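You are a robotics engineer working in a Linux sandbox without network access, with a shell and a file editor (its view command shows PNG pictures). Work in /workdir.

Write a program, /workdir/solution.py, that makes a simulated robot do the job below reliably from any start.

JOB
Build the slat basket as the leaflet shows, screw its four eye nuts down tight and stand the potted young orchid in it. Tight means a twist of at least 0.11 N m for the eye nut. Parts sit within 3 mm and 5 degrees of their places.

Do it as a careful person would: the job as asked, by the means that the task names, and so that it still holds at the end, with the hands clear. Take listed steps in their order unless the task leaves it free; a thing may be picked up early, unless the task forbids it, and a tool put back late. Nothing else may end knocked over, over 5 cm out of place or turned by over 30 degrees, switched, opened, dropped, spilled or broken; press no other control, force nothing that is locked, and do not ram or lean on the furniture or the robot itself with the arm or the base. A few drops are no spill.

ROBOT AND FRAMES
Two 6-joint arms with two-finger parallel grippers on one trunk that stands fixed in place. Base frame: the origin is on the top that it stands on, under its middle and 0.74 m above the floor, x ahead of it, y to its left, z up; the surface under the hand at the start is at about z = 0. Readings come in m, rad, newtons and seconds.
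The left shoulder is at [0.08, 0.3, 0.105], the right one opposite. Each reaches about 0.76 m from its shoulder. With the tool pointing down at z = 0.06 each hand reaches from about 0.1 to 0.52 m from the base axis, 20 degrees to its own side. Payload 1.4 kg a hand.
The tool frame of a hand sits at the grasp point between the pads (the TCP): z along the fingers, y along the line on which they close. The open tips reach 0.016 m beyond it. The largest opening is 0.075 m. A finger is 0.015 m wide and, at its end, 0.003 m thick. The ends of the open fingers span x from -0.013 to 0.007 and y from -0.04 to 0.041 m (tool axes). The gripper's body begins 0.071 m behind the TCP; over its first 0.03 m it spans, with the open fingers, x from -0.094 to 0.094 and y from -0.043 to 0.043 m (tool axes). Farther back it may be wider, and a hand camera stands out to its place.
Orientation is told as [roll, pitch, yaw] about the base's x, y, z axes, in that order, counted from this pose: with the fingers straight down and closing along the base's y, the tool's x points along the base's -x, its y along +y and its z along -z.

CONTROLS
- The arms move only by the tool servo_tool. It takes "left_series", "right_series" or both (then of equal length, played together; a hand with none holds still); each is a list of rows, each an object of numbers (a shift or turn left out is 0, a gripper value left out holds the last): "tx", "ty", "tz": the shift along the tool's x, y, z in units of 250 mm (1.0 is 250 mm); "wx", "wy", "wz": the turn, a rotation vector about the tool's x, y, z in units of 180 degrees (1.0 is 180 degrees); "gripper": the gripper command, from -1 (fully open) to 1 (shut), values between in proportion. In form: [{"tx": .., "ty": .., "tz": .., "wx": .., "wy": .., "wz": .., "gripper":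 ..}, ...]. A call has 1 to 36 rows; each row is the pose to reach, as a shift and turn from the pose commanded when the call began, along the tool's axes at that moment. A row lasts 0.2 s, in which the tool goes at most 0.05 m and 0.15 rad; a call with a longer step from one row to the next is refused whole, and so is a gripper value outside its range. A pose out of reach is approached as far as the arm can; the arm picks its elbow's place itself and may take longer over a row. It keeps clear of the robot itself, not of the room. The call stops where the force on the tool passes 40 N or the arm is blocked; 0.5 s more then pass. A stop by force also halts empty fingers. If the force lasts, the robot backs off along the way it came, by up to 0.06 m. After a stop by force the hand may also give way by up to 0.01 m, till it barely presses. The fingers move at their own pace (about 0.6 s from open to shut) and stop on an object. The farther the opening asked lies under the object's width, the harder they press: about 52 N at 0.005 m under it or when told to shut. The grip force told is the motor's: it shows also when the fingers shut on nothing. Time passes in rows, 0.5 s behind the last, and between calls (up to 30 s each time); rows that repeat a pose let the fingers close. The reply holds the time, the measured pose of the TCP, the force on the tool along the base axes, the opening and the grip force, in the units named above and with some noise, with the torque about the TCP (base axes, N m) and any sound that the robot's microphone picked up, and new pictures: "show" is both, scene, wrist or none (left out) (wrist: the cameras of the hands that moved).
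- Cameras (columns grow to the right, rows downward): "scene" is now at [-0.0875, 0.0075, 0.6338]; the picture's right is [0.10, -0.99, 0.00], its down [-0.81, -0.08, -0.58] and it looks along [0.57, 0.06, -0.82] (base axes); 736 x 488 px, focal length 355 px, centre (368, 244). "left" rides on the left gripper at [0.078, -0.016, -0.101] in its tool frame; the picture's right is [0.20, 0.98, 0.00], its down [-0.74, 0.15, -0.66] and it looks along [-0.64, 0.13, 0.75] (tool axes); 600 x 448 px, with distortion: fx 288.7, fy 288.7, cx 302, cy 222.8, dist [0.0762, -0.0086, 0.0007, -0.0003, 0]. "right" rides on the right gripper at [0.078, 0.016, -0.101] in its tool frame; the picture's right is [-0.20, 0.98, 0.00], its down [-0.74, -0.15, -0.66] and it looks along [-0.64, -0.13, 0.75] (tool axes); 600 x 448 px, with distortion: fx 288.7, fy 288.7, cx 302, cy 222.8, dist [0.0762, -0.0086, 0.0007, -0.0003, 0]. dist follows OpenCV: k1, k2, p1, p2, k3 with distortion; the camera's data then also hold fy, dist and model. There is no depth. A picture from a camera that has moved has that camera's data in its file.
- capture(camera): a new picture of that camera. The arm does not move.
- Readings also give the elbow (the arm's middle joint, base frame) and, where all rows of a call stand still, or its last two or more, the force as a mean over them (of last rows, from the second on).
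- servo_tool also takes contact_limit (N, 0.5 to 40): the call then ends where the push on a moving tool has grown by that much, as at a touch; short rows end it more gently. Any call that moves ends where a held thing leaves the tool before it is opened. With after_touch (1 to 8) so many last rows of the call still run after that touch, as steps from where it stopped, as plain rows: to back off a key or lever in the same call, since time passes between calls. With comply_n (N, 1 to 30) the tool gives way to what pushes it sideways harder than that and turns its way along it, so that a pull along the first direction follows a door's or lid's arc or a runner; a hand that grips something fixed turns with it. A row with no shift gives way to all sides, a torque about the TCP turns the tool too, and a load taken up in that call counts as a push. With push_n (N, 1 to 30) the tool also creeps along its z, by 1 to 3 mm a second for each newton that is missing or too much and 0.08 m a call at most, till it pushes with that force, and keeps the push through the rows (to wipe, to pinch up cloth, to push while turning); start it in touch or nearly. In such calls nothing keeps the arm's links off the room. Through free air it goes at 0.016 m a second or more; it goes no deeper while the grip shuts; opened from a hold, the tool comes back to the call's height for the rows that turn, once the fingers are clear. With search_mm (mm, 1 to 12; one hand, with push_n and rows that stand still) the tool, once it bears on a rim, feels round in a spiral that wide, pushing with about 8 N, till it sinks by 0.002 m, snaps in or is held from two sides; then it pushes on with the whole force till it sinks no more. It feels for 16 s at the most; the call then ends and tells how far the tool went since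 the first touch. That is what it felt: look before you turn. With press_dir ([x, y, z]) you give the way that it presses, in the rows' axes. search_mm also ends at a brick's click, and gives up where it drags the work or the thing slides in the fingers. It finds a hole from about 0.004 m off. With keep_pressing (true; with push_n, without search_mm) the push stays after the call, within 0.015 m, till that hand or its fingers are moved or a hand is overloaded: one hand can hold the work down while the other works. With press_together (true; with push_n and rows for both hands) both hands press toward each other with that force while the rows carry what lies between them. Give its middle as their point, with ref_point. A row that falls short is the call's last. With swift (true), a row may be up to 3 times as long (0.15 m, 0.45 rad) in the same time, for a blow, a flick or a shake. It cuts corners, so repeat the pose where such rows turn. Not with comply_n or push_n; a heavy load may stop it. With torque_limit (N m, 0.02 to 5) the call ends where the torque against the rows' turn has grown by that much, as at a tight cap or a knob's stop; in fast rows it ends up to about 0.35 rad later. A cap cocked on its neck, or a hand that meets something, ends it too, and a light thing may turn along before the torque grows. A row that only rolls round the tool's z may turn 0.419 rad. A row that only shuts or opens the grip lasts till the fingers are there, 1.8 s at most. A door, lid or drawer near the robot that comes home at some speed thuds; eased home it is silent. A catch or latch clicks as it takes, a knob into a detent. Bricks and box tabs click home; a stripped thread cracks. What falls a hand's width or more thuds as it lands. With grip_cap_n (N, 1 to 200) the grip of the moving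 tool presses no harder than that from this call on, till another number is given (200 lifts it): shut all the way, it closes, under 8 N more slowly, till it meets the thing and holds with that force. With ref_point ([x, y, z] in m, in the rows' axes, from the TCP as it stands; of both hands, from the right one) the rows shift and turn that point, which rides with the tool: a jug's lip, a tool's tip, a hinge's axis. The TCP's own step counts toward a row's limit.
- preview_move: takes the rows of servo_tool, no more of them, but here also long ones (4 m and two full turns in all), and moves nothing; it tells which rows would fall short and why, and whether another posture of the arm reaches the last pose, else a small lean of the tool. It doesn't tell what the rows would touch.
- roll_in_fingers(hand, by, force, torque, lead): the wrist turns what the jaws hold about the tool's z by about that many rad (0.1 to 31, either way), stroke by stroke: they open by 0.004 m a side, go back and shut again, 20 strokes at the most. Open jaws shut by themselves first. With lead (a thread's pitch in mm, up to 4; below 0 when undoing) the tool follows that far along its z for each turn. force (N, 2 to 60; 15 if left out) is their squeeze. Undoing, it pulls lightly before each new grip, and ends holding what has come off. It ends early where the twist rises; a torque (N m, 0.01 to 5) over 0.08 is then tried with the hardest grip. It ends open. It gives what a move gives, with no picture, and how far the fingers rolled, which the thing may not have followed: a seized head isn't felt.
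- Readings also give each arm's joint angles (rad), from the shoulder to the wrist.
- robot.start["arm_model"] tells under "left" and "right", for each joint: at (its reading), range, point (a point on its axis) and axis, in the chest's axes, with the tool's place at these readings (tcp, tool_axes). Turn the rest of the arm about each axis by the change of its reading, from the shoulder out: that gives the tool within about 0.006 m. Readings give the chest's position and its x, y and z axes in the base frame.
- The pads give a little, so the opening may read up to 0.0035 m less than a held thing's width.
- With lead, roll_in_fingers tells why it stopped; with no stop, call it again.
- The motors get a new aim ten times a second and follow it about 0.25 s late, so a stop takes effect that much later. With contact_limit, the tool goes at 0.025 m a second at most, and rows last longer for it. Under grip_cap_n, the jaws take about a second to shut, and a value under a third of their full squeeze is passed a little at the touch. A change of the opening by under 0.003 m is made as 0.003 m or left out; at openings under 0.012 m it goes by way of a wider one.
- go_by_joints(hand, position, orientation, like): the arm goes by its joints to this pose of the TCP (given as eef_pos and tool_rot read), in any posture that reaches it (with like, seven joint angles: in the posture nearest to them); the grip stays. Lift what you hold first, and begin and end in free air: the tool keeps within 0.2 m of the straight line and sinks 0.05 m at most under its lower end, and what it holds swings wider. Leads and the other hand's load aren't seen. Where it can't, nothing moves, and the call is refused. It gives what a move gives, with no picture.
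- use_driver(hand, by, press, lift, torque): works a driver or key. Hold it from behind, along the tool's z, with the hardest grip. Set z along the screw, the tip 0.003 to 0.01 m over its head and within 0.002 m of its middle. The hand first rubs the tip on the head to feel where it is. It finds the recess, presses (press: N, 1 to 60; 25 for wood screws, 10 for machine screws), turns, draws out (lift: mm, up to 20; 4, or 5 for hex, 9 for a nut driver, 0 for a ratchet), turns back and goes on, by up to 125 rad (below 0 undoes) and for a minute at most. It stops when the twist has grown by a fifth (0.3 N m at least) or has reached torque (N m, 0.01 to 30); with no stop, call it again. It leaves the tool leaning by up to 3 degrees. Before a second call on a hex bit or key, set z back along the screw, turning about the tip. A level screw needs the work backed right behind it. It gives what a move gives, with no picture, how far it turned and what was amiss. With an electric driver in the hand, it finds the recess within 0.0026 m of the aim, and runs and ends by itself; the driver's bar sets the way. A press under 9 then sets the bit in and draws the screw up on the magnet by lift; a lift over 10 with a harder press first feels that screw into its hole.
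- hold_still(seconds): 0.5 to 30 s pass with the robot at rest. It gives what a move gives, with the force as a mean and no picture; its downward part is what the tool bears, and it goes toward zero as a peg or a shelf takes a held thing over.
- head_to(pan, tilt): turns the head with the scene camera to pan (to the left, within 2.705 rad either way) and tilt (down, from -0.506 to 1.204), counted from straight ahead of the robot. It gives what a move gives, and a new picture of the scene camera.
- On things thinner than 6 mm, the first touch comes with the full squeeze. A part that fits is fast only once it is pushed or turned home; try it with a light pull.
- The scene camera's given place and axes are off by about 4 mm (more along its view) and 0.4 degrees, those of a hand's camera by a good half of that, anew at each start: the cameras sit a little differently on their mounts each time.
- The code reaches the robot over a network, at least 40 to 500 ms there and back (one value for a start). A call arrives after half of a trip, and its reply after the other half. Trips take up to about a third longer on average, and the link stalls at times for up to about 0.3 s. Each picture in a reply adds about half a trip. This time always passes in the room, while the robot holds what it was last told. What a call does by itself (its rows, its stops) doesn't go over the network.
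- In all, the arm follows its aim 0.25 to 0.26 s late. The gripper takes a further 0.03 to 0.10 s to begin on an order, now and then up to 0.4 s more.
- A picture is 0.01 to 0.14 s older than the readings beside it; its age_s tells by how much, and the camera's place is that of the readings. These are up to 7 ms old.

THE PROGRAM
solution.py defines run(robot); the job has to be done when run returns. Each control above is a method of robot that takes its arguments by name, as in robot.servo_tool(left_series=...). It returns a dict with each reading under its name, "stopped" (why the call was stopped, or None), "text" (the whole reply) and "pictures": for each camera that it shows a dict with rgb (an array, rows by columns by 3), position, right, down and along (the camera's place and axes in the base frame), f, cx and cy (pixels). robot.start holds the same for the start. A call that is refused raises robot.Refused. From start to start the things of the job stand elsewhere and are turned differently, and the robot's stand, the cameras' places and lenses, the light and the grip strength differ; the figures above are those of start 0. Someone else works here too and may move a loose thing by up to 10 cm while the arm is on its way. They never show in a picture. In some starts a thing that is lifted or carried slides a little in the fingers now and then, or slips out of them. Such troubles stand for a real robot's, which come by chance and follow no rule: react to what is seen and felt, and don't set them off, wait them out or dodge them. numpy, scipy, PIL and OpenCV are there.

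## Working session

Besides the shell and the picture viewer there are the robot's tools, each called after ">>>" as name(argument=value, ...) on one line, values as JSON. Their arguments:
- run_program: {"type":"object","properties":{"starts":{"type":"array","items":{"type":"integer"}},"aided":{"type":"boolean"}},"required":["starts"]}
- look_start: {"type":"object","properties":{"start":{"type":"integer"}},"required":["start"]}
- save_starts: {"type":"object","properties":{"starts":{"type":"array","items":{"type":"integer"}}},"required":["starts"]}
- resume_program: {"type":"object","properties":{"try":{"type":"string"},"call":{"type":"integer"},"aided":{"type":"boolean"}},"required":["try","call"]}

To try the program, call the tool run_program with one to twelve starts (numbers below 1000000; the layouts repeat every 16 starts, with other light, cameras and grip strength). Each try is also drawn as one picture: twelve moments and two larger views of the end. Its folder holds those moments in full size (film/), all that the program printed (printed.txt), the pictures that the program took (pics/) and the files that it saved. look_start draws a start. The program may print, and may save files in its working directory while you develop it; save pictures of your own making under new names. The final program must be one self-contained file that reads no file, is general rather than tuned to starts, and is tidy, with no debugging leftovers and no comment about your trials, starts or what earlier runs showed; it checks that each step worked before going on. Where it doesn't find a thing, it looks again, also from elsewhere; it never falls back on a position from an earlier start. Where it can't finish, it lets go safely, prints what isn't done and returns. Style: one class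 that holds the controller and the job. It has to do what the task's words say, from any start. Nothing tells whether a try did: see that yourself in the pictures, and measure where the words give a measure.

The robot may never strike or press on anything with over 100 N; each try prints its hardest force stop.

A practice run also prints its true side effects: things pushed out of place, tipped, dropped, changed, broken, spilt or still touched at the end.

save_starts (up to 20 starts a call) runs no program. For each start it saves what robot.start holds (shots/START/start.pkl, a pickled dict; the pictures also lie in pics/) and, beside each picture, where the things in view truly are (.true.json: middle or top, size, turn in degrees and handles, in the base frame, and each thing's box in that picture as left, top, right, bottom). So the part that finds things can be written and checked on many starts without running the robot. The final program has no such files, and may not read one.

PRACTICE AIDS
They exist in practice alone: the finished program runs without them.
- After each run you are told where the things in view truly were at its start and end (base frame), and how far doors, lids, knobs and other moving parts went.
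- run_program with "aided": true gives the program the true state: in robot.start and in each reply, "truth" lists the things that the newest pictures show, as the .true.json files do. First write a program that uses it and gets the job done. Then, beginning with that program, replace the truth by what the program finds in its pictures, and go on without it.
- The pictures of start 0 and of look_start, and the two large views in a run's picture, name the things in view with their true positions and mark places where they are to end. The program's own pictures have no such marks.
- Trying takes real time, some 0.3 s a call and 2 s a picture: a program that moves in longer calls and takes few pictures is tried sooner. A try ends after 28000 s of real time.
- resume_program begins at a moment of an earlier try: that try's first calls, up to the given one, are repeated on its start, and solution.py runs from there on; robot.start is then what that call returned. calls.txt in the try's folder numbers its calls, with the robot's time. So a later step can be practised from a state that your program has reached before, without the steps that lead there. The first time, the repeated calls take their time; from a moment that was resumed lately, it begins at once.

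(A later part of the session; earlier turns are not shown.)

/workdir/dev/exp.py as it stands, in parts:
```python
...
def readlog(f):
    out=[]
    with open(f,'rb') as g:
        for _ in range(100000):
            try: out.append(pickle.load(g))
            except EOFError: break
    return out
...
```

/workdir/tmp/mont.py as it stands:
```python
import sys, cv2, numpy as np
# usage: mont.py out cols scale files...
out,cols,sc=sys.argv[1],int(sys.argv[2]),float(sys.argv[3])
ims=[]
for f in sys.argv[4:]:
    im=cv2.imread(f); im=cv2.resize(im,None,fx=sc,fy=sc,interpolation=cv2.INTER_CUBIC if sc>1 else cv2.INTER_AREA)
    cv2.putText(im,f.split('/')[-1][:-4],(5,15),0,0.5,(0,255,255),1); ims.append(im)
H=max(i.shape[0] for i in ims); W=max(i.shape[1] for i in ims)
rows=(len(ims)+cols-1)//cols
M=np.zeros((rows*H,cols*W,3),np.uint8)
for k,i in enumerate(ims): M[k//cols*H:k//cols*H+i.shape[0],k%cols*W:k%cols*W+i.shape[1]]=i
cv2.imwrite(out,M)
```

```bash
cd /workdir; W=170 tmp/lg 037_start32 544 552 all | head -50; echo; W=200 tmp/lg 037_start34 480 510 | head -40
```

```text
 544 1266.3    . L 14  (306.4,303.0,489.2 y178 t85) F [-1.0, 0.9, -1.4] Tz 0.02 w 0.0376 
 545 1269.0   . R 10  (374.1,-211.9,148.6 y-171 t28) F [0.9, -1.0, 0.4] Tz -0.01 w 0.075 
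 545 1269.0   sight orchid n67 e0.93 c0.83 s10.4(379.4,-211.9,-2.1 y-20 t1) moved [-0.6 -1.8 -2.1] TRUE d(-4.6,2.1) z60.0 yaw168 tilt0
 546 1271.0   . R 4  (375.6,-212.7,95.7 y-171 t28) F [-1.2, -0.1, 1.0] Tz -0.01 w 0.075 
 546 1271.0   sight orchid n114 e0.91 c0.82 s2.4(379.4,-212.3,-2.6 y-20 t1) moved [ 0.  -0.3 -0.5] TRUE d(-4.6,1.7) z60.0 yaw168 tilt0
 546 1271.0   > grasp right orchid(379.4,-212.3,-2.6 y-20 t1) 5
 547 1272.3    . R 2  (375.7,-211.8,77.7 y-170 t28) F [0.0, 0.5, 0.8] Tz 0.03 w 0.075 
 547 1272.3    > lower right (375.8,-211.8,64.6 y-170 t28) 0 0.1200 8
 548 1273.6     . R 3 {'contact_limit': 8} (376.4,-211.7,63.9 y-170 t27) F [1.2, 0.1, 0.5] Tz 0.02 w 0.075 
 548 1273.6    < lower -0.0007 cpu 0.0
 549 1275.7    . R 3 {'grip_cap_n': 30} (377.1,-211.8,64.1 y-170 t27) F [0.8, 1.7, 1.2] Tz 0.01 w 0.0532 
 550 1276.9   . R 3  (377.3,-211.7,99.5 y-170 t28) F [-0.1, -0.1, 1.0] Tz -0.03 w 0.0421 ['stopped in row 3 (right hand): the held thing left the tool; the commanded pose
 550 1276.9   !! Setback the orchid is not in the fingers
 550 1276.9 > survey
 551 1279.9   . R 10  (304.1,-298.0,486.6 y179 t83) F [0.8, 0.7, -0.3] Tz 0.0 w 0.0385 
 552 1281.0  > find_basket view
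 552 1281.0  < find_basket True cpu 0.4
 552 1281.0  parts [] missing [1, 0, 0, 0]
 552 1281.0  > search left
 552 1281.0   > calibrate left

 480 1071.2    < lower -0.0007 cpu 0.0
 481 1072.7 > add nut
 481 1072.7  > choose_grip [nut(367.8,-303.9,0.0 y-173 t0)]
 481 1072.7  < choose_grip [right nut(367.8,-303.9,0.0 y-173 t0) 6] cpu 0.0
 481 1072.7  > take right nut(367.8,-303.9,0.0 y-173 t0) 6
 482 1074.3   sight nut n99 e0.74 c0.95 s0.3(366.4,-303.8,0.6 y-172 t0) moved [-1.4  0.1  0.6] TRUE d(4.4,5.2) z18.0 yaw-173 tilt0
 482 1074.3   > grasp right nut(366.4,-303.8,0.6 y-172 t0) 6
 483 1076.0    > lower right (364.1,-304.1,29.8 y-172 t20) 0 0.1200 8
 484 1077.3    < lower -0.0004 cpu 0.0
 486 1080.2   sight_load True [ 0.  -0.1  0. ] [0.2 0.9 0.3]
 486 1080.2  < take True cpu 0.9
 486 1080.2  > choose_way right nut
 486 1080.2  > put_down right
 486 1080.2   > choose_spot right
 486 1080.2   < choose_spot [nut (353.6,-430.3,0.0 y143 t0) (353.6,-430.3,0.0 y143 t0)] cpu 0.1
 486 1080.2   > lay right (353.6,-430.3,0.0 y143 t0)
 487 1082.8    sight_load True [-0. -0. -0.] [-0.9 -0.4  0.7]
 488 1084.5    > lower right (351.0,-429.0,29.5 y143 t20) 0.0080 0.0500 3
 489 1086.4    < lower 0.0005 cpu 0.0
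 490 1087.9 > add nut
 490 1087.9  > choose_grip [nut(353.6,-430.3,0.0 y143 t0)]
 490 1087.9  < choose_grip [right nut(353.6,-430.3,0.0 y143 t0) 6] cpu 0.0
 490 1087.9  > take right nut(353.6,-430.3,0.0 y143 t0) 6
 491 1089.5   sight nut n97 e0.76 c0.97 s1.3(353.0,-428.8,-0.4 y144 t0) moved [-0.6  1.5 -0.4] TRUE d(5.0,4.2) z18.0 yaw143 tilt0
 491 1089.5   > grasp right nut(353.0,-428.8,-0.4 y144 t0) 6
 492 1091.5    > lower right (351.1,-427.3,28.8 y144 t20) 0 0.1200 8
 493 1092.7    < lower 0.0004 cpu 0.0
 495 1095.4   sight_load True [ 0.  -0.1  0. ] [-1.7  0.4  0.4]
 495 1095.4  < take True cpu 1.2
 495 1095.4  > choose_way right nut
 495 1095.4  > put_down right
 495 1095.4   > choose_spot right
 495 1095.4   < choose_spot [nut (367.8,-303.9,0.0 y-173 t0) (367.8,-303.9,0.0 y-173 t0)] cpu 0.1
 495 1095.4   > lay right (367.8,-303.9,0.0 y-173 t0)
 496 1098.1    sight_load True [ 0.  0. -0.] [ 0.8  0.4 -0.6]
 497 1099.7    > lower right (365.3,-305.0,28.5 y-173 t20) 0.0080 0.0500 3
 498 1101.8    < lower -0.0002 cpu 0.0
 499 1103.2 > add nut
 499 1103.2  > choose_grip [nut(367.8,-303.9,0.0 y-173 t0)]
 499 1103.2  < choose_grip [right nut(367.8,-303.9,0.0 y-173 t0) 6] cpu 0.0
```

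```bash
cd /workdir; ls runs/037_start32/v05[45]* runs/037_start39/v04[34]* runs/037_start37/v04[2-5]* runs/037_start36/v05[0-7]* | tr '\n' ' ' | sed 's#runs/037_start##g'
```

```text
32/v0545_orchid.jpg 32/v0546_orchid.jpg 32/v0552_parts.jpg 32/v0553_parts.jpg 32/v0554_parts.jpg 32/v0555_parts.jpg 32/v0556_parts.jpg 32/v0558_parts.jpg 32/v0559_parts.jpg 36/v0507_nut.jpg 36/v0507_parts.jpg 36/v0509_parts.jpg 36/v0510_parts.jpg 36/v0511_parts.jpg 36/v0512_parts.jpg 36/v0513_parts.jpg 36/v0515_parts.jpg 36/v0516_parts.jpg 36/v0517_parts.jpg 36/v0519_parts.jpg 36/v0520_parts.jpg 36/v0521_parts.jpg 36/v0522_parts.jpg 36/v0523_parts.jpg 36/v0525_parts.jpg 36/v0526_parts.jpg 36/v0527_parts.jpg 36/v0529_parts.jpg 36/v0530_parts.jpg 36/v0531_parts.jpg 36/v0532_parts.jpg 36/v0533_parts.jpg 36/v0535_parts.jpg 36/v0536_parts.jpg 36/v0537_parts.jpg 36/v0539_parts.jpg 36/v0540_parts.jpg 36/v0541_parts.jpg 36/v0542_parts.jpg 36/v0543_parts.jpg 36/v0545_parts.jpg 36/v0546_parts.jpg 36/v0547_parts.jpg 36/v0549_parts.jpg 36/v0550_nut.jpg 36/v0550_parts.jpg 36/v0552_parts.jpg 36/v0553_nut.jpg 36/v0553_parts.jpg 36/v0555_parts.jpg 36/v0556_nut.jpg 36/v0556_parts.jpg 36/v0558_parts.jpg 36/v0559_nut.jpg 36/v0559_parts.jpg 36/v0561_parts.jpg 36/v0562_nut.jpg 36/v0562_parts.jpg 36/v0564_parts.jpg 36/v0565_nut.jpg 36/v0565_parts.jpg 36/v0567_parts.jpg 36/v0568_nut.jpg 36/v0568_parts.jpg 36/v0570_parts.jpg 36/v0571_nut.jpg 36/v0571_parts.jpg 36/v0572_nut.jpg 36/v0572_parts.jpg 36/v0574_parts.jpg 37/v0423_load.jpg 37/v0427_parts.jpg 37/v0428_nut.jpg 37/v0428_parts.jpg 37/v0430_parts.jpg 37/v0431_parts.jpg 37/v0432_parts.jpg 37/v0433_parts.jpg 37/v0434_parts.jpg 37/v0436_parts.jpg 37/v0437_parts.jpg 37/v0438_parts.jpg 37/v0440_parts.jpg 37/v0441_parts.jpg 37/v0442_parts.jpg 37/v0443_parts.jpg 37/v0444_parts.jpg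 37/v0446_parts.jpg 37/v0447_parts.jpg 37/v0448_parts.jpg 37/v0450_parts.jpg 37/v0451_nut.jpg 37/v0451_parts.jpg 37/v0453_parts.jpg 37/v0454_parts.jpg 37/v0455_parts.jpg 37/v0456_parts.jpg 37/v0457_parts.jpg 37/v0459_parts.jpg 39/v0432_nut.jpg 39/v0438_parts.jpg 39/v0439_nut.jpg 39/v0439_parts.jpg 39/v0440_nut.jpg 39/v0440_parts.jpg 39/v0442_parts.jpg 39/v0443_nut.jpg 39/v0443_parts.jpg 39/v0445_parts.jpg 39/v0446_nut.jpg 39/v0446_parts.jpg 39/v0448_parts.jpg 39/v0449_nut.jpg 39/v0449_parts.jpg 
```

```bash
cd /workdir; python3 tmp/mont.py tmp/o.png 2 0.85 runs/037_start32/v0546_orchid.jpg runs/037_start32/v0552_parts.jpg runs/037_start39/v0432_nut.jpg runs/037_start39/v0443_nut.jpg runs/037_start37/v0427_parts.jpg runs/037_start37/v0428_nut.jpg; grep -h "left the tool" runs/03[0-7]*/out.txt | cut -c1-150 | head -20; grep -l "" runs/037_start32/*; python3 - <<'E'
import sys; sys.path.insert(0,'/workdir/dev')
from tr import *
L=readlog('/workdir/runs/037_start32/log.pkl')
for e in L:
    if e[0] in(549,550,551,552): print(e[0],e[3].get('stopped'),[t for t in e[3].get('truth',[]) if 'orchid' in t['name']], {k:v for k,v in e[3].items() if 'sound' in k or 'gripper_force' in k})
E
```

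```text
 176  412.8    . L 21  (300,-112,111 y-173 t34) F [1.8, -2.8, 1.3] Tz -0.01 w 0.0 ['heard: thud', 'stopped in row 5 (left hand): the held thing left t
 140  398.1   . R 3  (339.1,-256.3,53.3 y102 t10) F [0.9, -0.2, -0.6] Tz 0.02 w 0.0 ['stopped in row 3 (right hand): the held thing left the tool; the
  70  208.3    . R 16  (426.0,-264.1,156.2 y-93 t19) F [-1.2, -0.5, -0.2] Tz 0.0 w 0.0 ['heard: thud', 'stopped in row 5 (right hand): the held thing 
 176  418.2    . R 3  (427.9,-280.7,38.7 y129 t53) F [0.7, 0.2, -0.4] Tz -0.01 w 0.0046 ['stopped in row 3 (right hand): the held thing left the tool;
 250  617.7   . R 3  (153.6,-74.0,48.2 y-28 t47) F [0.7, -1.2, -1.0] Tz 0.02 w 0.0 ['stopped in row 3 (right hand): the held thing left the tool; the 
 260  646.8    . L 8  (372.7,-35.2,49.0 y96 t16) F [0.5, -0.6, 0.8] Tz 0.02 w 0.0 ['stopped in row 8 (left hand): the held thing left the tool; the co
 230  492.6   . L 11  (291.3,241.7,148.2 y-158 t0) F [0.7, -0.8, 1.3] Tz 0.0 w 0.0 ['heard: thud', 'stopped in row 5 (left hand): the held thing left 
 384  866.5   . R 3  (348.9,24.1,43.0 y-104 t47) F [-0.3, -0.4, -0.4] Tz -0.01 w 0.0 ['stopped in row 3 (right hand): the held thing left the tool; th
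 550 1276.9   . R 3  (377.3,-211.7,99.5 y-170 t28) F [-0.1, -0.1, 1.0] Tz -0.03 w 0.0421 ['stopped in row 3 (right hand): the held thing left the tool
 204  509.0   . L 17  (394.9,379.7,144.2 y-175 t2) F [2.4, -0.4, 0.4] Tz -0.05 w 0.0 ['heard: thud', 'stopped in row 5 (left hand): the held thing lef
 408 1034.3   . R 13  (251.0,3.2,189.0 y-28 t8) F [0.3, 0.8, 0.5] Tz -0.02 w 0.0 ['heard: thud', 'stopped in row 7 (right hand): the held thing left t
 419 1064.1    . R 23  (344.0,97.7,134.0 y-26 t34) F [-0.3, 0.7, -0.4] Tz 0.0 w 0.0 ['stopped in row 4 (right hand): the held thing left the tool; the
 424 1029.5   . R 14  (93.5,100.8,165.9 y-65 t10) F [0.0, -1.2, -0.6] Tz 0.01 w 0.0 ['stopped in row 4 (right hand): the held thing left the tool; the
runs/037_start32/calls.txt
runs/037_start32/film.png
runs/037_start32/lk0004.pkl
runs/037_start32/lk0005.pkl
runs/037_start32/lk0006.pkl
runs/037_start32/lk0007.pkl
runs/037_start32/lk0008.pkl
runs/037_start32/lk0009.pkl
runs/037_start32/lk0010.pkl
runs/037_start32/lk0015.pkl
runs/037_start32/lk0016.pkl
runs/037_start32/lk0020.pkl
runs/037_start32/lk0021.pkl
runs/037_start32/lk0025.pkl
runs/037_start32/lk0026.pkl
runs/037_start32/lk0031.pkl
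runs/037_start32/lk0032.pkl
runs/037_start32/lk0033.pkl
runs/037_start32/lk0034.pkl
runs/037_start32/lk0039.pkl
runs/037_start32/lk0040.pkl
runs/037_start32/lk0041.pkl
runs/037_start32/lk0042.pkl
runs/037_start32/lk0048.pkl
runs/037_start32/lk0052.pkl
runs/037_start32/lk0055.pkl
runs/037_start32/lk0060.pkl
runs/037_start32/lk0061.pkl
runs/037_start32/lk0062.pkl
runs/037_start32/lk0063.pkl
runs/037_start32/lk0068.pkl
runs/037_start32/lk0073.pkl
runs/037_start32/lk0077.pkl
runs/037_start32/lk0078.pkl
runs/037_start32/lk0079.pkl
runs/037_start32/lk0080.pkl
runs/037_start32/lk0081.pkl
runs/037_start32/lk0082.pkl
runs/037_start32/lk0087.pkl
runs/037_start32/lk0088.pkl
runs/037_start32/lk0089.pkl
runs/037_start32/lk0093.pkl
runs/037_start32/lk0096.pkl
runs/037_start32/lk0100.pkl
runs/037_start32/lk0101.pkl
runs/037_start32/lk0106.pkl
runs/037_start32/lk0111.pkl
runs/037_start32/lk0112.pkl
runs/037_start32/lk0113.pkl
runs/037_start32/lk0117.pkl
runs/037_start32/lk0120.pkl
runs/037_start32/lk0124.pkl
runs/037_start32/lk0125.pkl
runs/037_start32/lk0131.pkl
runs/037_start32/lk0137.pkl
runs/037_start32/lk0142.pkl
runs/037_start32/lk0145.pkl
runs/037_start32/lk0149.pkl
runs/037_start32/lk0150.pkl
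runs/037_start32/lk0151.pkl
runs/037_start32/lk0152.pkl
runs/037_start32/lk0158.pkl
runs/037_start32/lk0162.pkl
runs/037_start32/lk0163.pkl
runs/037_start32/lk0168.pkl
runs/037_start32/lk0169.pkl
runs/037_start32/lk0170.pkl
runs/037_start32/lk0171.pkl
runs/037_start32/lk0176.pkl
runs/037_start32/lk0179.pkl
runs/037_start32/lk0180.pkl
runs/037_start32/lk0184.pkl
runs/037_start32/lk0185.pkl
runs/037_start32/lk0190.pkl
runs/037_start32/lk0191.pkl
runs/037_start32/lk0195.pkl
runs/037_start32/lk0196.pkl
runs/037_start32/lk0197.pkl
runs/037_start32/lk0202.pkl
runs/037_start32/lk0207.pkl
runs/037_start32/lk0212.pkl
runs/037_start32/lk0215.pkl
runs/037_start32/lk0220.pkl
runs/037_start32/lk0221.pkl
runs/037_start32/lk0225.pkl
runs/037_start32/lk0229.pkl
runs/037_start32/lk0234.pkl
runs/037_start32/lk0235.pkl
runs/037_start32/lk0239.pkl
runs/037_start32/lk0240.pkl
runs/037_start32/lk0243.pkl
runs/037_start32/lk0245.pkl
runs/037_start32/lk0249.pkl
runs/037_start32/lk0296.pkl
runs/037_start32/lk0300.pkl
runs/037_start32/lk0301.pkl
runs/037_start32/lk0305.pkl
runs/037_start32/lk0309.pkl
runs/037_start32/lk0310.pkl
runs/037_start32/lk0313.pkl
runs/037_start32/lk0315.pkl
runs/037_start32/lk0320.pkl
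runs/037_start32/lk0368.pkl
runs/037_start32/lk0369.pkl
runs/037_start32/lk0373.pkl
runs/037_start32/lk0374.pkl
runs/037_start32/lk0380.pkl
runs/037_start32/lk0388.pkl
runs/037_start32/lk0393.pkl
runs/037_start32/lk0394.pkl
runs/037_start32/lk0399.pkl
runs/037_start32/lk0406.pkl
runs/037_start32/lk0410.pkl
runs/037_start32/lk0411.pkl
runs/037_start32/lk0414.pkl
runs/037_start32/lk0416.pkl
runs/037_start32/lk0417.pkl
runs/037_start32/lk0418.pkl
runs/037_start32/lk0424.pkl
runs/037_start32/lk0469.pkl
runs/037_start32/lk0476.pkl
runs/037_start32/lk0477.pkl
runs/037_start32/lk0481.pkl
runs/037_start32/lk0485.pkl
runs/037_start32/lk0486.pkl
runs/037_start32/lk0487.pkl
runs/037_start32/lk0490.pkl
runs/037_start32/lk0492.pkl
runs/037_start32/lk0498.pkl
runs/037_start32/lk0545.pkl
runs/037_start32/lk0546.pkl
runs/037_start32/lk0553.pkl
runs/037_start32/lk0554.pkl
runs/037_start32/lk0555.pkl
runs/037_start32/lk0556.pkl
runs/037_start32/lk0558.pkl
runs/037_start32/lk0559.pkl
runs/037_start32/lk0560.pkl
runs/037_start32/lk0563.pkl
runs/037_start32/lk0564.pkl
runs/037_start32/lk0565.pkl
runs/037_start32/lk0566.pkl
runs/037_start32/lk0568.pkl
runs/037_start32/lk0569.pkl
runs/037_start32/lk0570.pkl
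runs/037_start32/lk0573.pkl
runs/037_start32/lk0574.pkl
runs/037_start32/lk0575.pkl
runs/037_start32/lk0576.pkl
runs/037_start32/lk0578.pkl
runs/037_start32/lk0579.pkl
runs/037_start32/lk0580.pkl
runs/037_start32/lk0583.pkl
runs/037_start32/lk0584.pkl
runs/037_start32/lk0585.pkl
runs/037_start32/lk0586.pkl
runs/037_start32/lk0588.pkl
runs/037_start32/lk0589.pkl
runs/037_start32/lk0590.pkl
runs/037_start32/lk0593.pkl
runs/037_start32/lk0594.pkl
runs/037_start32/lk0595.pkl
runs/037_start32/lk0596.pkl
runs/037_start32/lk0598.pkl
runs/037_start32/lk0599.pkl
runs/037_start32/lk0600.pkl
runs/037_start32/lk0603.pkl
runs/037_start32/lk0604.pkl
runs/037_start32/lk0605.pkl
runs/037_start32/lk0606.pkl
runs/037_start32/lk0608.pkl
runs/037_start32/lk0609.pkl
runs/037_start32/lk0610.pkl
runs/037_start32/lk0613.pkl
runs/037_start32/lk0614.pkl
runs/037_start32/lk0615.pkl
runs/037_start32/lk0616.pkl
runs/037_start32/lk0618.pkl
runs/037_start32/lk0619.pkl
runs/037_start32/lk0620.pkl
runs/037_start32/lk0623.pkl
runs/037_start32/lk0624.pkl
runs/037_start32/lk0625.pkl
runs/037_start32/lk0626.pkl
runs/037_start32/lk0628.pkl
runs/037_start32/lk0629.pkl
runs/037_start32/lk0630.pkl
runs/037_start32/lk0633.pkl
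runs/037_start32/lk0634.pkl
runs/037_start32/lk0635.pkl
runs/037_start32/lk0636.pkl
runs/037_start32/lk0638.pkl
runs/037_start32/lk0639.pkl
runs/037_start32/lk0640.pkl
runs/037_start32/lk0643.pkl
runs/037_start32/lk0644.pkl
runs/037_start32/lk0645.pkl
runs/037_start32/lk0646.pkl
runs/037_start32/lk0648.pkl
runs/037_start32/lk0649.pkl
runs/037_start32/lk0650.pkl
runs/037_start32/lk0653.pkl
runs/037_start32/lk0654.pkl
runs/037_start32/lk0655.pkl
runs/037_start32/lk0656.pkl
runs/037_start32/lk0658.pkl
runs/037_start32/lk0659.pkl
runs/037_start32/lk0660.pkl
runs/037_start32/lk0663.pkl
runs/037_start32/lk0664.pkl
runs/037_start32/lk0665.pkl
runs/037_start32/lk0666.pkl
runs/037_start32/lk0668.pkl
runs/037_start32/lk0669.pkl
runs/037_start32/lk0670.pkl
runs/037_start32/lk0673.pkl
runs/037_start32/lk0674.pkl
runs/037_start32/lk0675.pkl
runs/037_start32/lk0676.pkl
runs/037_start32/lk0678.pkl
runs/037_start32/lk0679.pkl
runs/037_start32/lk0680.pkl
runs/037_start32/log.pkl
runs/037_start32/out.txt
runs/037_start32/printed.txt
runs/037_start32/solution.py
runs/037_start32/st0000.pkl
runs/037_start32/st0009.pkl
runs/037_start32/st0015.pkl
runs/037_start32/st0019.pkl
runs/037_start32/st0033.pkl
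runs/037_start32/st0054.pkl
runs/037_start32/st0075.pkl
runs/037_start32/st0095.pkl
runs/037_start32/st0100.pkl
runs/037_start32/st0104.pkl
runs/037_start32/st0119.pkl
runs/037_start32/st0144.pkl
runs/037_start32/st0160.pkl
runs/037_start32/st0178.pkl
runs/037_start32/st0184.pkl
runs/037_start32/st0188.pkl
runs/037_start32/st0214.pkl
runs/037_start32/st0220.pkl
runs/037_start32/st0224.pkl
runs/037_start32/st0231.pkl
runs/037_start32/st0233.pkl
runs/037_start32/st0295.pkl
runs/037_start32/st0300.pkl
runs/037_start32/st0304.pkl
runs/037_start32/st0367.pkl
runs/037_start32/st0373.pkl
runs/037_start32/st0378.pkl
runs/037_start32/st0385.pkl
runs/037_start32/st0387.pkl
runs/037_start32/st0393.pkl
runs/037_start32/st0397.pkl
runs/037_start32/st0403.pkl
runs/037_start32/st0405.pkl
runs/037_start32/st0468.pkl
runs/037_start32/st0476.pkl
runs/037_start32/st0480.pkl
runs/037_start32/st0543.pkl
runs/037_start32/st0550.pkl
runs/037_start32/st0560.pkl
runs/037_start32/st0570.pkl
runs/037_start32/st0580.pkl
runs/037_start32/st0590.pkl
runs/037_start32/st0600.pkl
runs/037_start32/st0610.pkl
runs/037_start32/st0620.pkl
runs/037_start32/st0630.pkl
runs/037_start32/st0640.pkl
runs/037_start32/st0650.pkl
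runs/037_start32/st0660.pkl
runs/037_start32/st0670.pkl
runs/037_start32/st0680.pkl
runs/037_start32/v0003_parts.jpg
runs/037_start32/v0004_floor.jpg
runs/037_start32/v0005_floor.jpg
runs/037_start32/v0006_floor.jpg
runs/037_start32/v0007_floor.jpg
runs/037_start32/v0008_floor.jpg
runs/037_start32/v0009_parts.jpg
runs/037_start32/v0010_slat.jpg
runs/037_start32/v0015_load.jpg
runs/037_start32/v0016_load.jpg
runs/037_start32/v0020_floor.jpg
runs/037_start32/v0021_floor.jpg
runs/037_start32/v0025_load.jpg
runs/037_start32/v0026_load.jpg
runs/037_start32/v0031_floor.jpg
runs/037_start32/v0032_floor.jpg
runs/037_start32/v0033_floor.jpg
runs/037_start32/v0034_slat.jpg
runs/037_start32/v0039_load.jpg
runs/037_start32/v0040_floor.jpg
runs/037_start32/v0040_load.jpg
runs/037_start32/v0041_floor.jpg
runs/037_start32/v0041_load.jpg
runs/037_start32/v0042_floor.jpg
runs/037_start32/v0042_load.jpg
runs/037_start32/v0048_floor.jpg
runs/037_start32/v0048_load.jpg
runs/037_start32/v0052_floor.jpg
runs/037_start32/v0052_load.jpg
runs/037_start32/v0055_slat.jpg
runs/037_start32/v0060_load.jpg
runs/037_start32/v0061_floor.jpg
runs/037_start32/v0061_load.jpg
runs/037_start32/v0062_floor.jpg
runs/037_start32/v0062_load.jpg
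runs/037_start32/v0063_floor.jpg
runs/037_start32/v0063_load.jpg
runs/037_start32/v0068_floor.jpg
runs/037_start32/v0068_load.jpg
runs/037_start32/v0073_floor.jpg
runs/037_start32/v0073_load.jpg
runs/037_start32/v0077_floor.jpg
runs/037_start32/v0078_floor.jpg
runs/037_start32/v0079_floor.jpg
runs/037_start32/v0080_floor.jpg
runs/037_start32/v0081_floor.jpg
runs/037_start32/v0082_slat.jpg
runs/037_start32/v0087_load.jpg
runs/037_start32/v0088_floor.jpg
runs/037_start32/v0088_load.jpg
runs/037_start32/v0089_floor.jpg
runs/037_start32/v0089_load.jpg
runs/037_start32/v0093_floor.jpg
runs/037_start32/v0093_load.jpg
runs/037_start32/v0096_slat.jpg
runs/037_start32/v0100_load.jpg
runs/037_start32/v0101_load.jpg
runs/037_start32/v0106_slat.jpg
runs/037_start32/v0111_load.jpg
runs/037_start32/v0112_floor.jpg
runs/037_start32/v0112_load.jpg
runs/037_start32/v0113_floor.jpg
runs/037_start32/v0113_load.jpg
runs/037_start32/v0117_floor.jpg
runs/037_start32/v0117_load.jpg
runs/037_start32/v0120_slat.jpg
runs/037_start32/v0124_load.jpg
runs/037_start32/v0125_floor.jpg
runs/037_start32/v0125_load.jpg
runs/037_start32/v0131_floor.jpg
runs/037_start32/v0131_load.jpg
runs/037_start32/v0137_floor.jpg
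runs/037_start32/v0137_load.jpg
runs/037_start32/v0142_floor.jpg
runs/037_start32/v0142_load.jpg
runs/037_start32/v0145_slat.jpg
runs/037_start32/v0149_load.jpg
runs/037_start32/v0150_floor.jpg
runs/037_start32/v0150_load.jpg
runs/037_start32/v0151_floor.jpg
runs/037_start32/v0151_load.jpg
runs/037_start32/v0152_floor.jpg
runs/037_start32/v0152_load.jpg
runs/037_start32/v0158_floor.jpg
runs/037_start32/v0158_load.jpg
runs/037_start32/v0162_slat.jpg
runs/037_start32/v0163_slat.jpg
runs/037_start32/v0168_load.jpg
runs/037_start32/v0169_floor.jpg
runs/037_start32/v0169_load.jpg
runs/037_start32/v0170_floor.jpg
runs/037_start32/v0170_load.jpg
runs/037_start32/v0171_floor.jpg
runs/037_start32/v0171_load.jpg
runs/037_start32/v0176_floor.jpg
runs/037_start32/v0176_load.jpg
runs/037_start32/v0179_orchid.jpg
runs/037_start32/v0180_orchid.jpg
runs/037_start32/v0184_load.jpg
runs/037_start32/v0185_load.jpg
runs/037_start32/v0190_slat.jpg
runs/037_start32/v0191_slat.jpg
runs/037_start32/v0195_load.jpg
runs/037_start32/v0196_floor.jpg
runs/037_start32/v0196_load.jpg
runs/037_start32/v0197_floor.jpg
runs/037_start32/v0197_load.jpg
runs/037_start32/v0202_floor.jpg
runs/037_start32/v0202_load.jpg
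runs/037_start32/v0207_floor.jpg
runs/037_start32/v0207_load.jpg
runs/037_start32/v0212_floor.jpg
runs/037_start32/v0212_load.jpg
runs/037_start32/v0215_nut.jpg
runs/037_start32/v0220_load.jpg
runs/037_start32/v0221_load.jpg
runs/037_start32/v0225_nut.jpg
runs/037_start32/v0229_load.jpg
runs/037_start32/v0233_parts.jpg
runs/037_start32/v0234_nut.jpg
runs/037_start32/v0235_nut.jpg
runs/037_start32/v0239_load.jpg
runs/037_start32/v0240_floor.jpg
runs/037_start32/v0240_load.jpg
runs/037_start32/v0243_floor.jpg
runs/037_start32/v0243_load.jpg
runs/037_start32/v0245_floor.jpg
runs/037_start32/v0245_load.jpg
runs/037_start32/v0249_floor.jpg
runs/037_start32/v0249_load.jpg
runs/037_start32/v0296_nut.jpg
runs/037_start32/v0300_load.jpg
runs/037_start32/v0301_load.jpg
runs/037_start32/v0305_nut.jpg
runs/037_start32/v0309_load.jpg
runs/037_start32/v0310_floor.jpg
runs/037_start32/v0310_load.jpg
runs/037_start32/v0313_floor.jpg
runs/037_start32/v0313_load.jpg
runs/037_start32/v0315_floor.jpg
runs/037_start32/v0315_load.jpg
runs/037_start32/v0320_floor.jpg
runs/037_start32/v0320_load.jpg
runs/037_start32/v0368_nut.jpg
runs/037_start32/v0369_nut.jpg
runs/037_start32/v0373_load.jpg
runs/037_start32/v0374_load.jpg
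runs/037_start32/v0380_nut.jpg
runs/037_start32/v0387_parts.jpg
runs/037_start32/v0388_nut.jpg
runs/037_start32/v0393_load.jpg
runs/037_start32/v0394_load.jpg
runs/037_start32/v0399_nut.jpg
runs/037_start32/v0405_parts.jpg
runs/037_start32/v0406_nut.jpg
runs/037_start32/v0410_load.jpg
runs/037_start32/v0411_floor.jpg
runs/037_start32/v0411_load.jpg
runs/037_start32/v0414_floor.jpg
runs/037_start32/v0414_load.jpg
runs/037_start32/v0416_floor.jpg
runs/037_start32/v0416_load.jpg
runs/037_start32/v0417_floor.jpg
runs/037_start32/v0417_load.jpg
runs/037_start32/v0418_floor.jpg
runs/037_start32/v0418_load.jpg
runs/037_start32/v0424_floor.jpg
runs/037_start32/v0424_load.jpg
runs/037_start32/v0469_nut.jpg
runs/037_start32/v0476_load.jpg
runs/037_start32/v0477_load.jpg
runs/037_start32/v0481_nut.jpg
runs/037_start32/v0485_load.jpg
runs/037_start32/v0486_floor.jpg
runs/037_start32/v0486_load.jpg
runs/037_start32/v0487_floor.jpg
runs/037_start32/v0487_load.jpg
runs/037_start32/v0490_floor.jpg
runs/037_start32/v0490_load.jpg
runs/037_start32/v0492_floor.jpg
runs/037_start32/v0492_load.jpg
runs/037_start32/v0498_floor.jpg
runs/037_start32/v0498_load.jpg
runs/037_start32/v0545_orchid.jpg
runs/037_start32/v0546_orchid.jpg
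runs/037_start32/v0552_parts.jpg
runs/037_start32/v0553_parts.jpg
runs/037_start32/v0554_parts.jpg
runs/037_start32/v0555_parts.jpg
runs/037_start32/v0556_parts.jpg
runs/037_start32/v0558_parts.jpg
runs/037_start32/v0559_parts.jpg
runs/037_start32/v0560_parts.jpg
runs/037_start32/v0562_parts.jpg
runs/037_start32/v0563_parts.jpg
runs/037_start32/v0564_parts.jpg
runs/037_start32/v0565_parts.jpg
runs/037_start32/v0566_parts.jpg
runs/037_start32/v0568_parts.jpg
runs/037_start32/v0569_parts.jpg
runs/037_start32/v0570_parts.jpg
runs/037_start32/v0572_parts.jpg
runs/037_start32/v0573_parts.jpg
runs/037_start32/v0574_parts.jpg
runs/037_start32/v0575_parts.jpg
runs/037_start32/v0576_parts.jpg
runs/037_start32/v0578_parts.jpg
runs/037_start32/v0579_parts.jpg
runs/037_start32/v0580_parts.jpg
runs/037_start32/v0582_parts.jpg
runs/037_start32/v0583_parts.jpg
runs/037_start32/v0584_parts.jpg
runs/037_start32/v0585_parts.jpg
runs/037_start32/v0586_parts.jpg
runs/037_start32/v0588_parts.jpg
runs/037_start32/v0589_parts.jpg
runs/037_start32/v0590_parts.jpg
runs/037_start32/v0592_parts.jpg
runs/037_start32/v0593_parts.jpg
runs/037_start32/v0594_parts.jpg
runs/037_start32/v0595_parts.jpg
runs/037_start32/v0596_parts.jpg
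runs/037_start32/v0598_parts.jpg
runs/037_start32/v0599_parts.jpg
runs/037_start32/v0600_parts.jpg
runs/037_start32/v0602_parts.jpg
runs/037_start32/v0603_parts.jpg
runs/037_start32/v0604_parts.jpg
runs/037_start32/v0605_parts.jpg
runs/037_start32/v0606_parts.jpg
runs/037_start32/v0608_parts.jpg
runs/037_start32/v0609_parts.jpg
runs/037_start32/v0610_parts.jpg
runs/037_start32/v0612_parts.jpg
runs/037_start32/v0613_parts.jpg
runs/037_start32/v0614_parts.jpg
runs/037_start32/v0615_parts.jpg
runs/037_start32/v0616_parts.jpg
runs/037_start32/v0618_parts.jpg
runs/037_start32/v0619_parts.jpg
runs/037_start32/v0620_parts.jpg
runs/037_start32/v0622_parts.jpg
runs/037_start32/v0623_parts.jpg
runs/037_start32/v0624_parts.jpg
runs/037_start32/v0625_parts.jpg
runs/037_start32/v0626_parts.jpg
runs/037_start32/v0628_parts.jpg
runs/037_start32/v0629_parts.jpg
runs/037_start32/v0630_parts.jpg
runs/037_start32/v0632_parts.jpg
runs/037_start32/v0633_parts.jpg
runs/037_start32/v0634_parts.jpg
runs/037_start32/v0635_parts.jpg
runs/037_start32/v0636_parts.jpg
runs/037_start32/v0638_parts.jpg
runs/037_start32/v0639_parts.jpg
runs/037_start32/v0640_parts.jpg
runs/037_start32/v0642_parts.jpg
runs/037_start32/v0643_parts.jpg
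runs/037_start32/v0644_parts.jpg
runs/037_start32/v0645_parts.jpg
runs/037_start32/v0646_parts.jpg
runs/037_start32/v0648_parts.jpg
runs/037_start32/v0649_parts.jpg
runs/037_start32/v0650_parts.jpg
runs/037_start32/v0652_parts.jpg
runs/037_start32/v0653_parts.jpg
runs/037_start32/v0654_parts.jpg
runs/037_start32/v0655_parts.jpg
runs/037_start32/v0656_parts.jpg
runs/037_start32/v0658_parts.jpg
runs/037_start32/v0659_parts.jpg
runs/037_start32/v0660_parts.jpg
runs/037_start32/v0662_parts.jpg
runs/037_start32/v0663_parts.jpg
runs/037_start32/v0664_parts.jpg
runs/037_start32/v0665_parts.jpg
runs/037_start32/v0666_parts.jpg
runs/037_start32/v0668_parts.jpg
runs/037_start32/v0669_parts.jpg
runs/037_start32/v0670_parts.jpg
runs/037_start32/v0672_parts.jpg
runs/037_start32/v0673_parts.jpg
runs/037_start32/v0674_parts.jpg
runs/037_start32/v0675_parts.jpg
runs/037_start32/v0676_parts.jpg
runs/037_start32/v0678_parts.jpg
runs/037_start32/v0679_parts.jpg
runs/037_start32/v0680_parts.jpg
549 None [{'name': 'potted young orchid', 'centre': [0.385, -0.215, 0.06], 'size': [0.054, 0.054, 0.12], 'yaw': 168.0, 'tilt': 0, 'foot_top_z': [0.0, 0.121]}] {'left_gripper_force': 0.1, 'right_gripper_force': 31.0}
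550 stopped in row 3 (right hand): the held thing left the tool; the commanded pose is now the measured one [{'name': 'potted young orchid', 'centre': [0.383, -0.216, 0.061], 'size': [0.054, 0.054, 0.12], 'yaw': 167.0, 'tilt': 2, 'foot_top_z': [0.0, 0.121]}] {'left_gripper_force': 0.0, 'right_gripper_force': 0.1}
551 None [{'name': 'potted young orchid', 'centre': [0.337, -0.299, 0.467], 'size': [0.054, 0.054, 0.12], 'yaw': 145.0, 'tilt': 56, 'foot_top_z': [0.405, 0.53]}] {'left_gripper_force': 0.2, 'right_gripper_force': 30.7}
552 None [{'name': 'potted young orchid', 'centre': [0.337, -0.299, 0.467], 'size': [0.054, 0.054, 0.12], 'yaw': 145.0, 'tilt': 56, 'foot_top_z': [0.405, 0.53]}] {'left_gripper_force': 0.1, 'right_gripper_force': 29.9}grep: runs/037_start32/film: Is a directory
grep: runs/037_start32/pics: Is a directory
```

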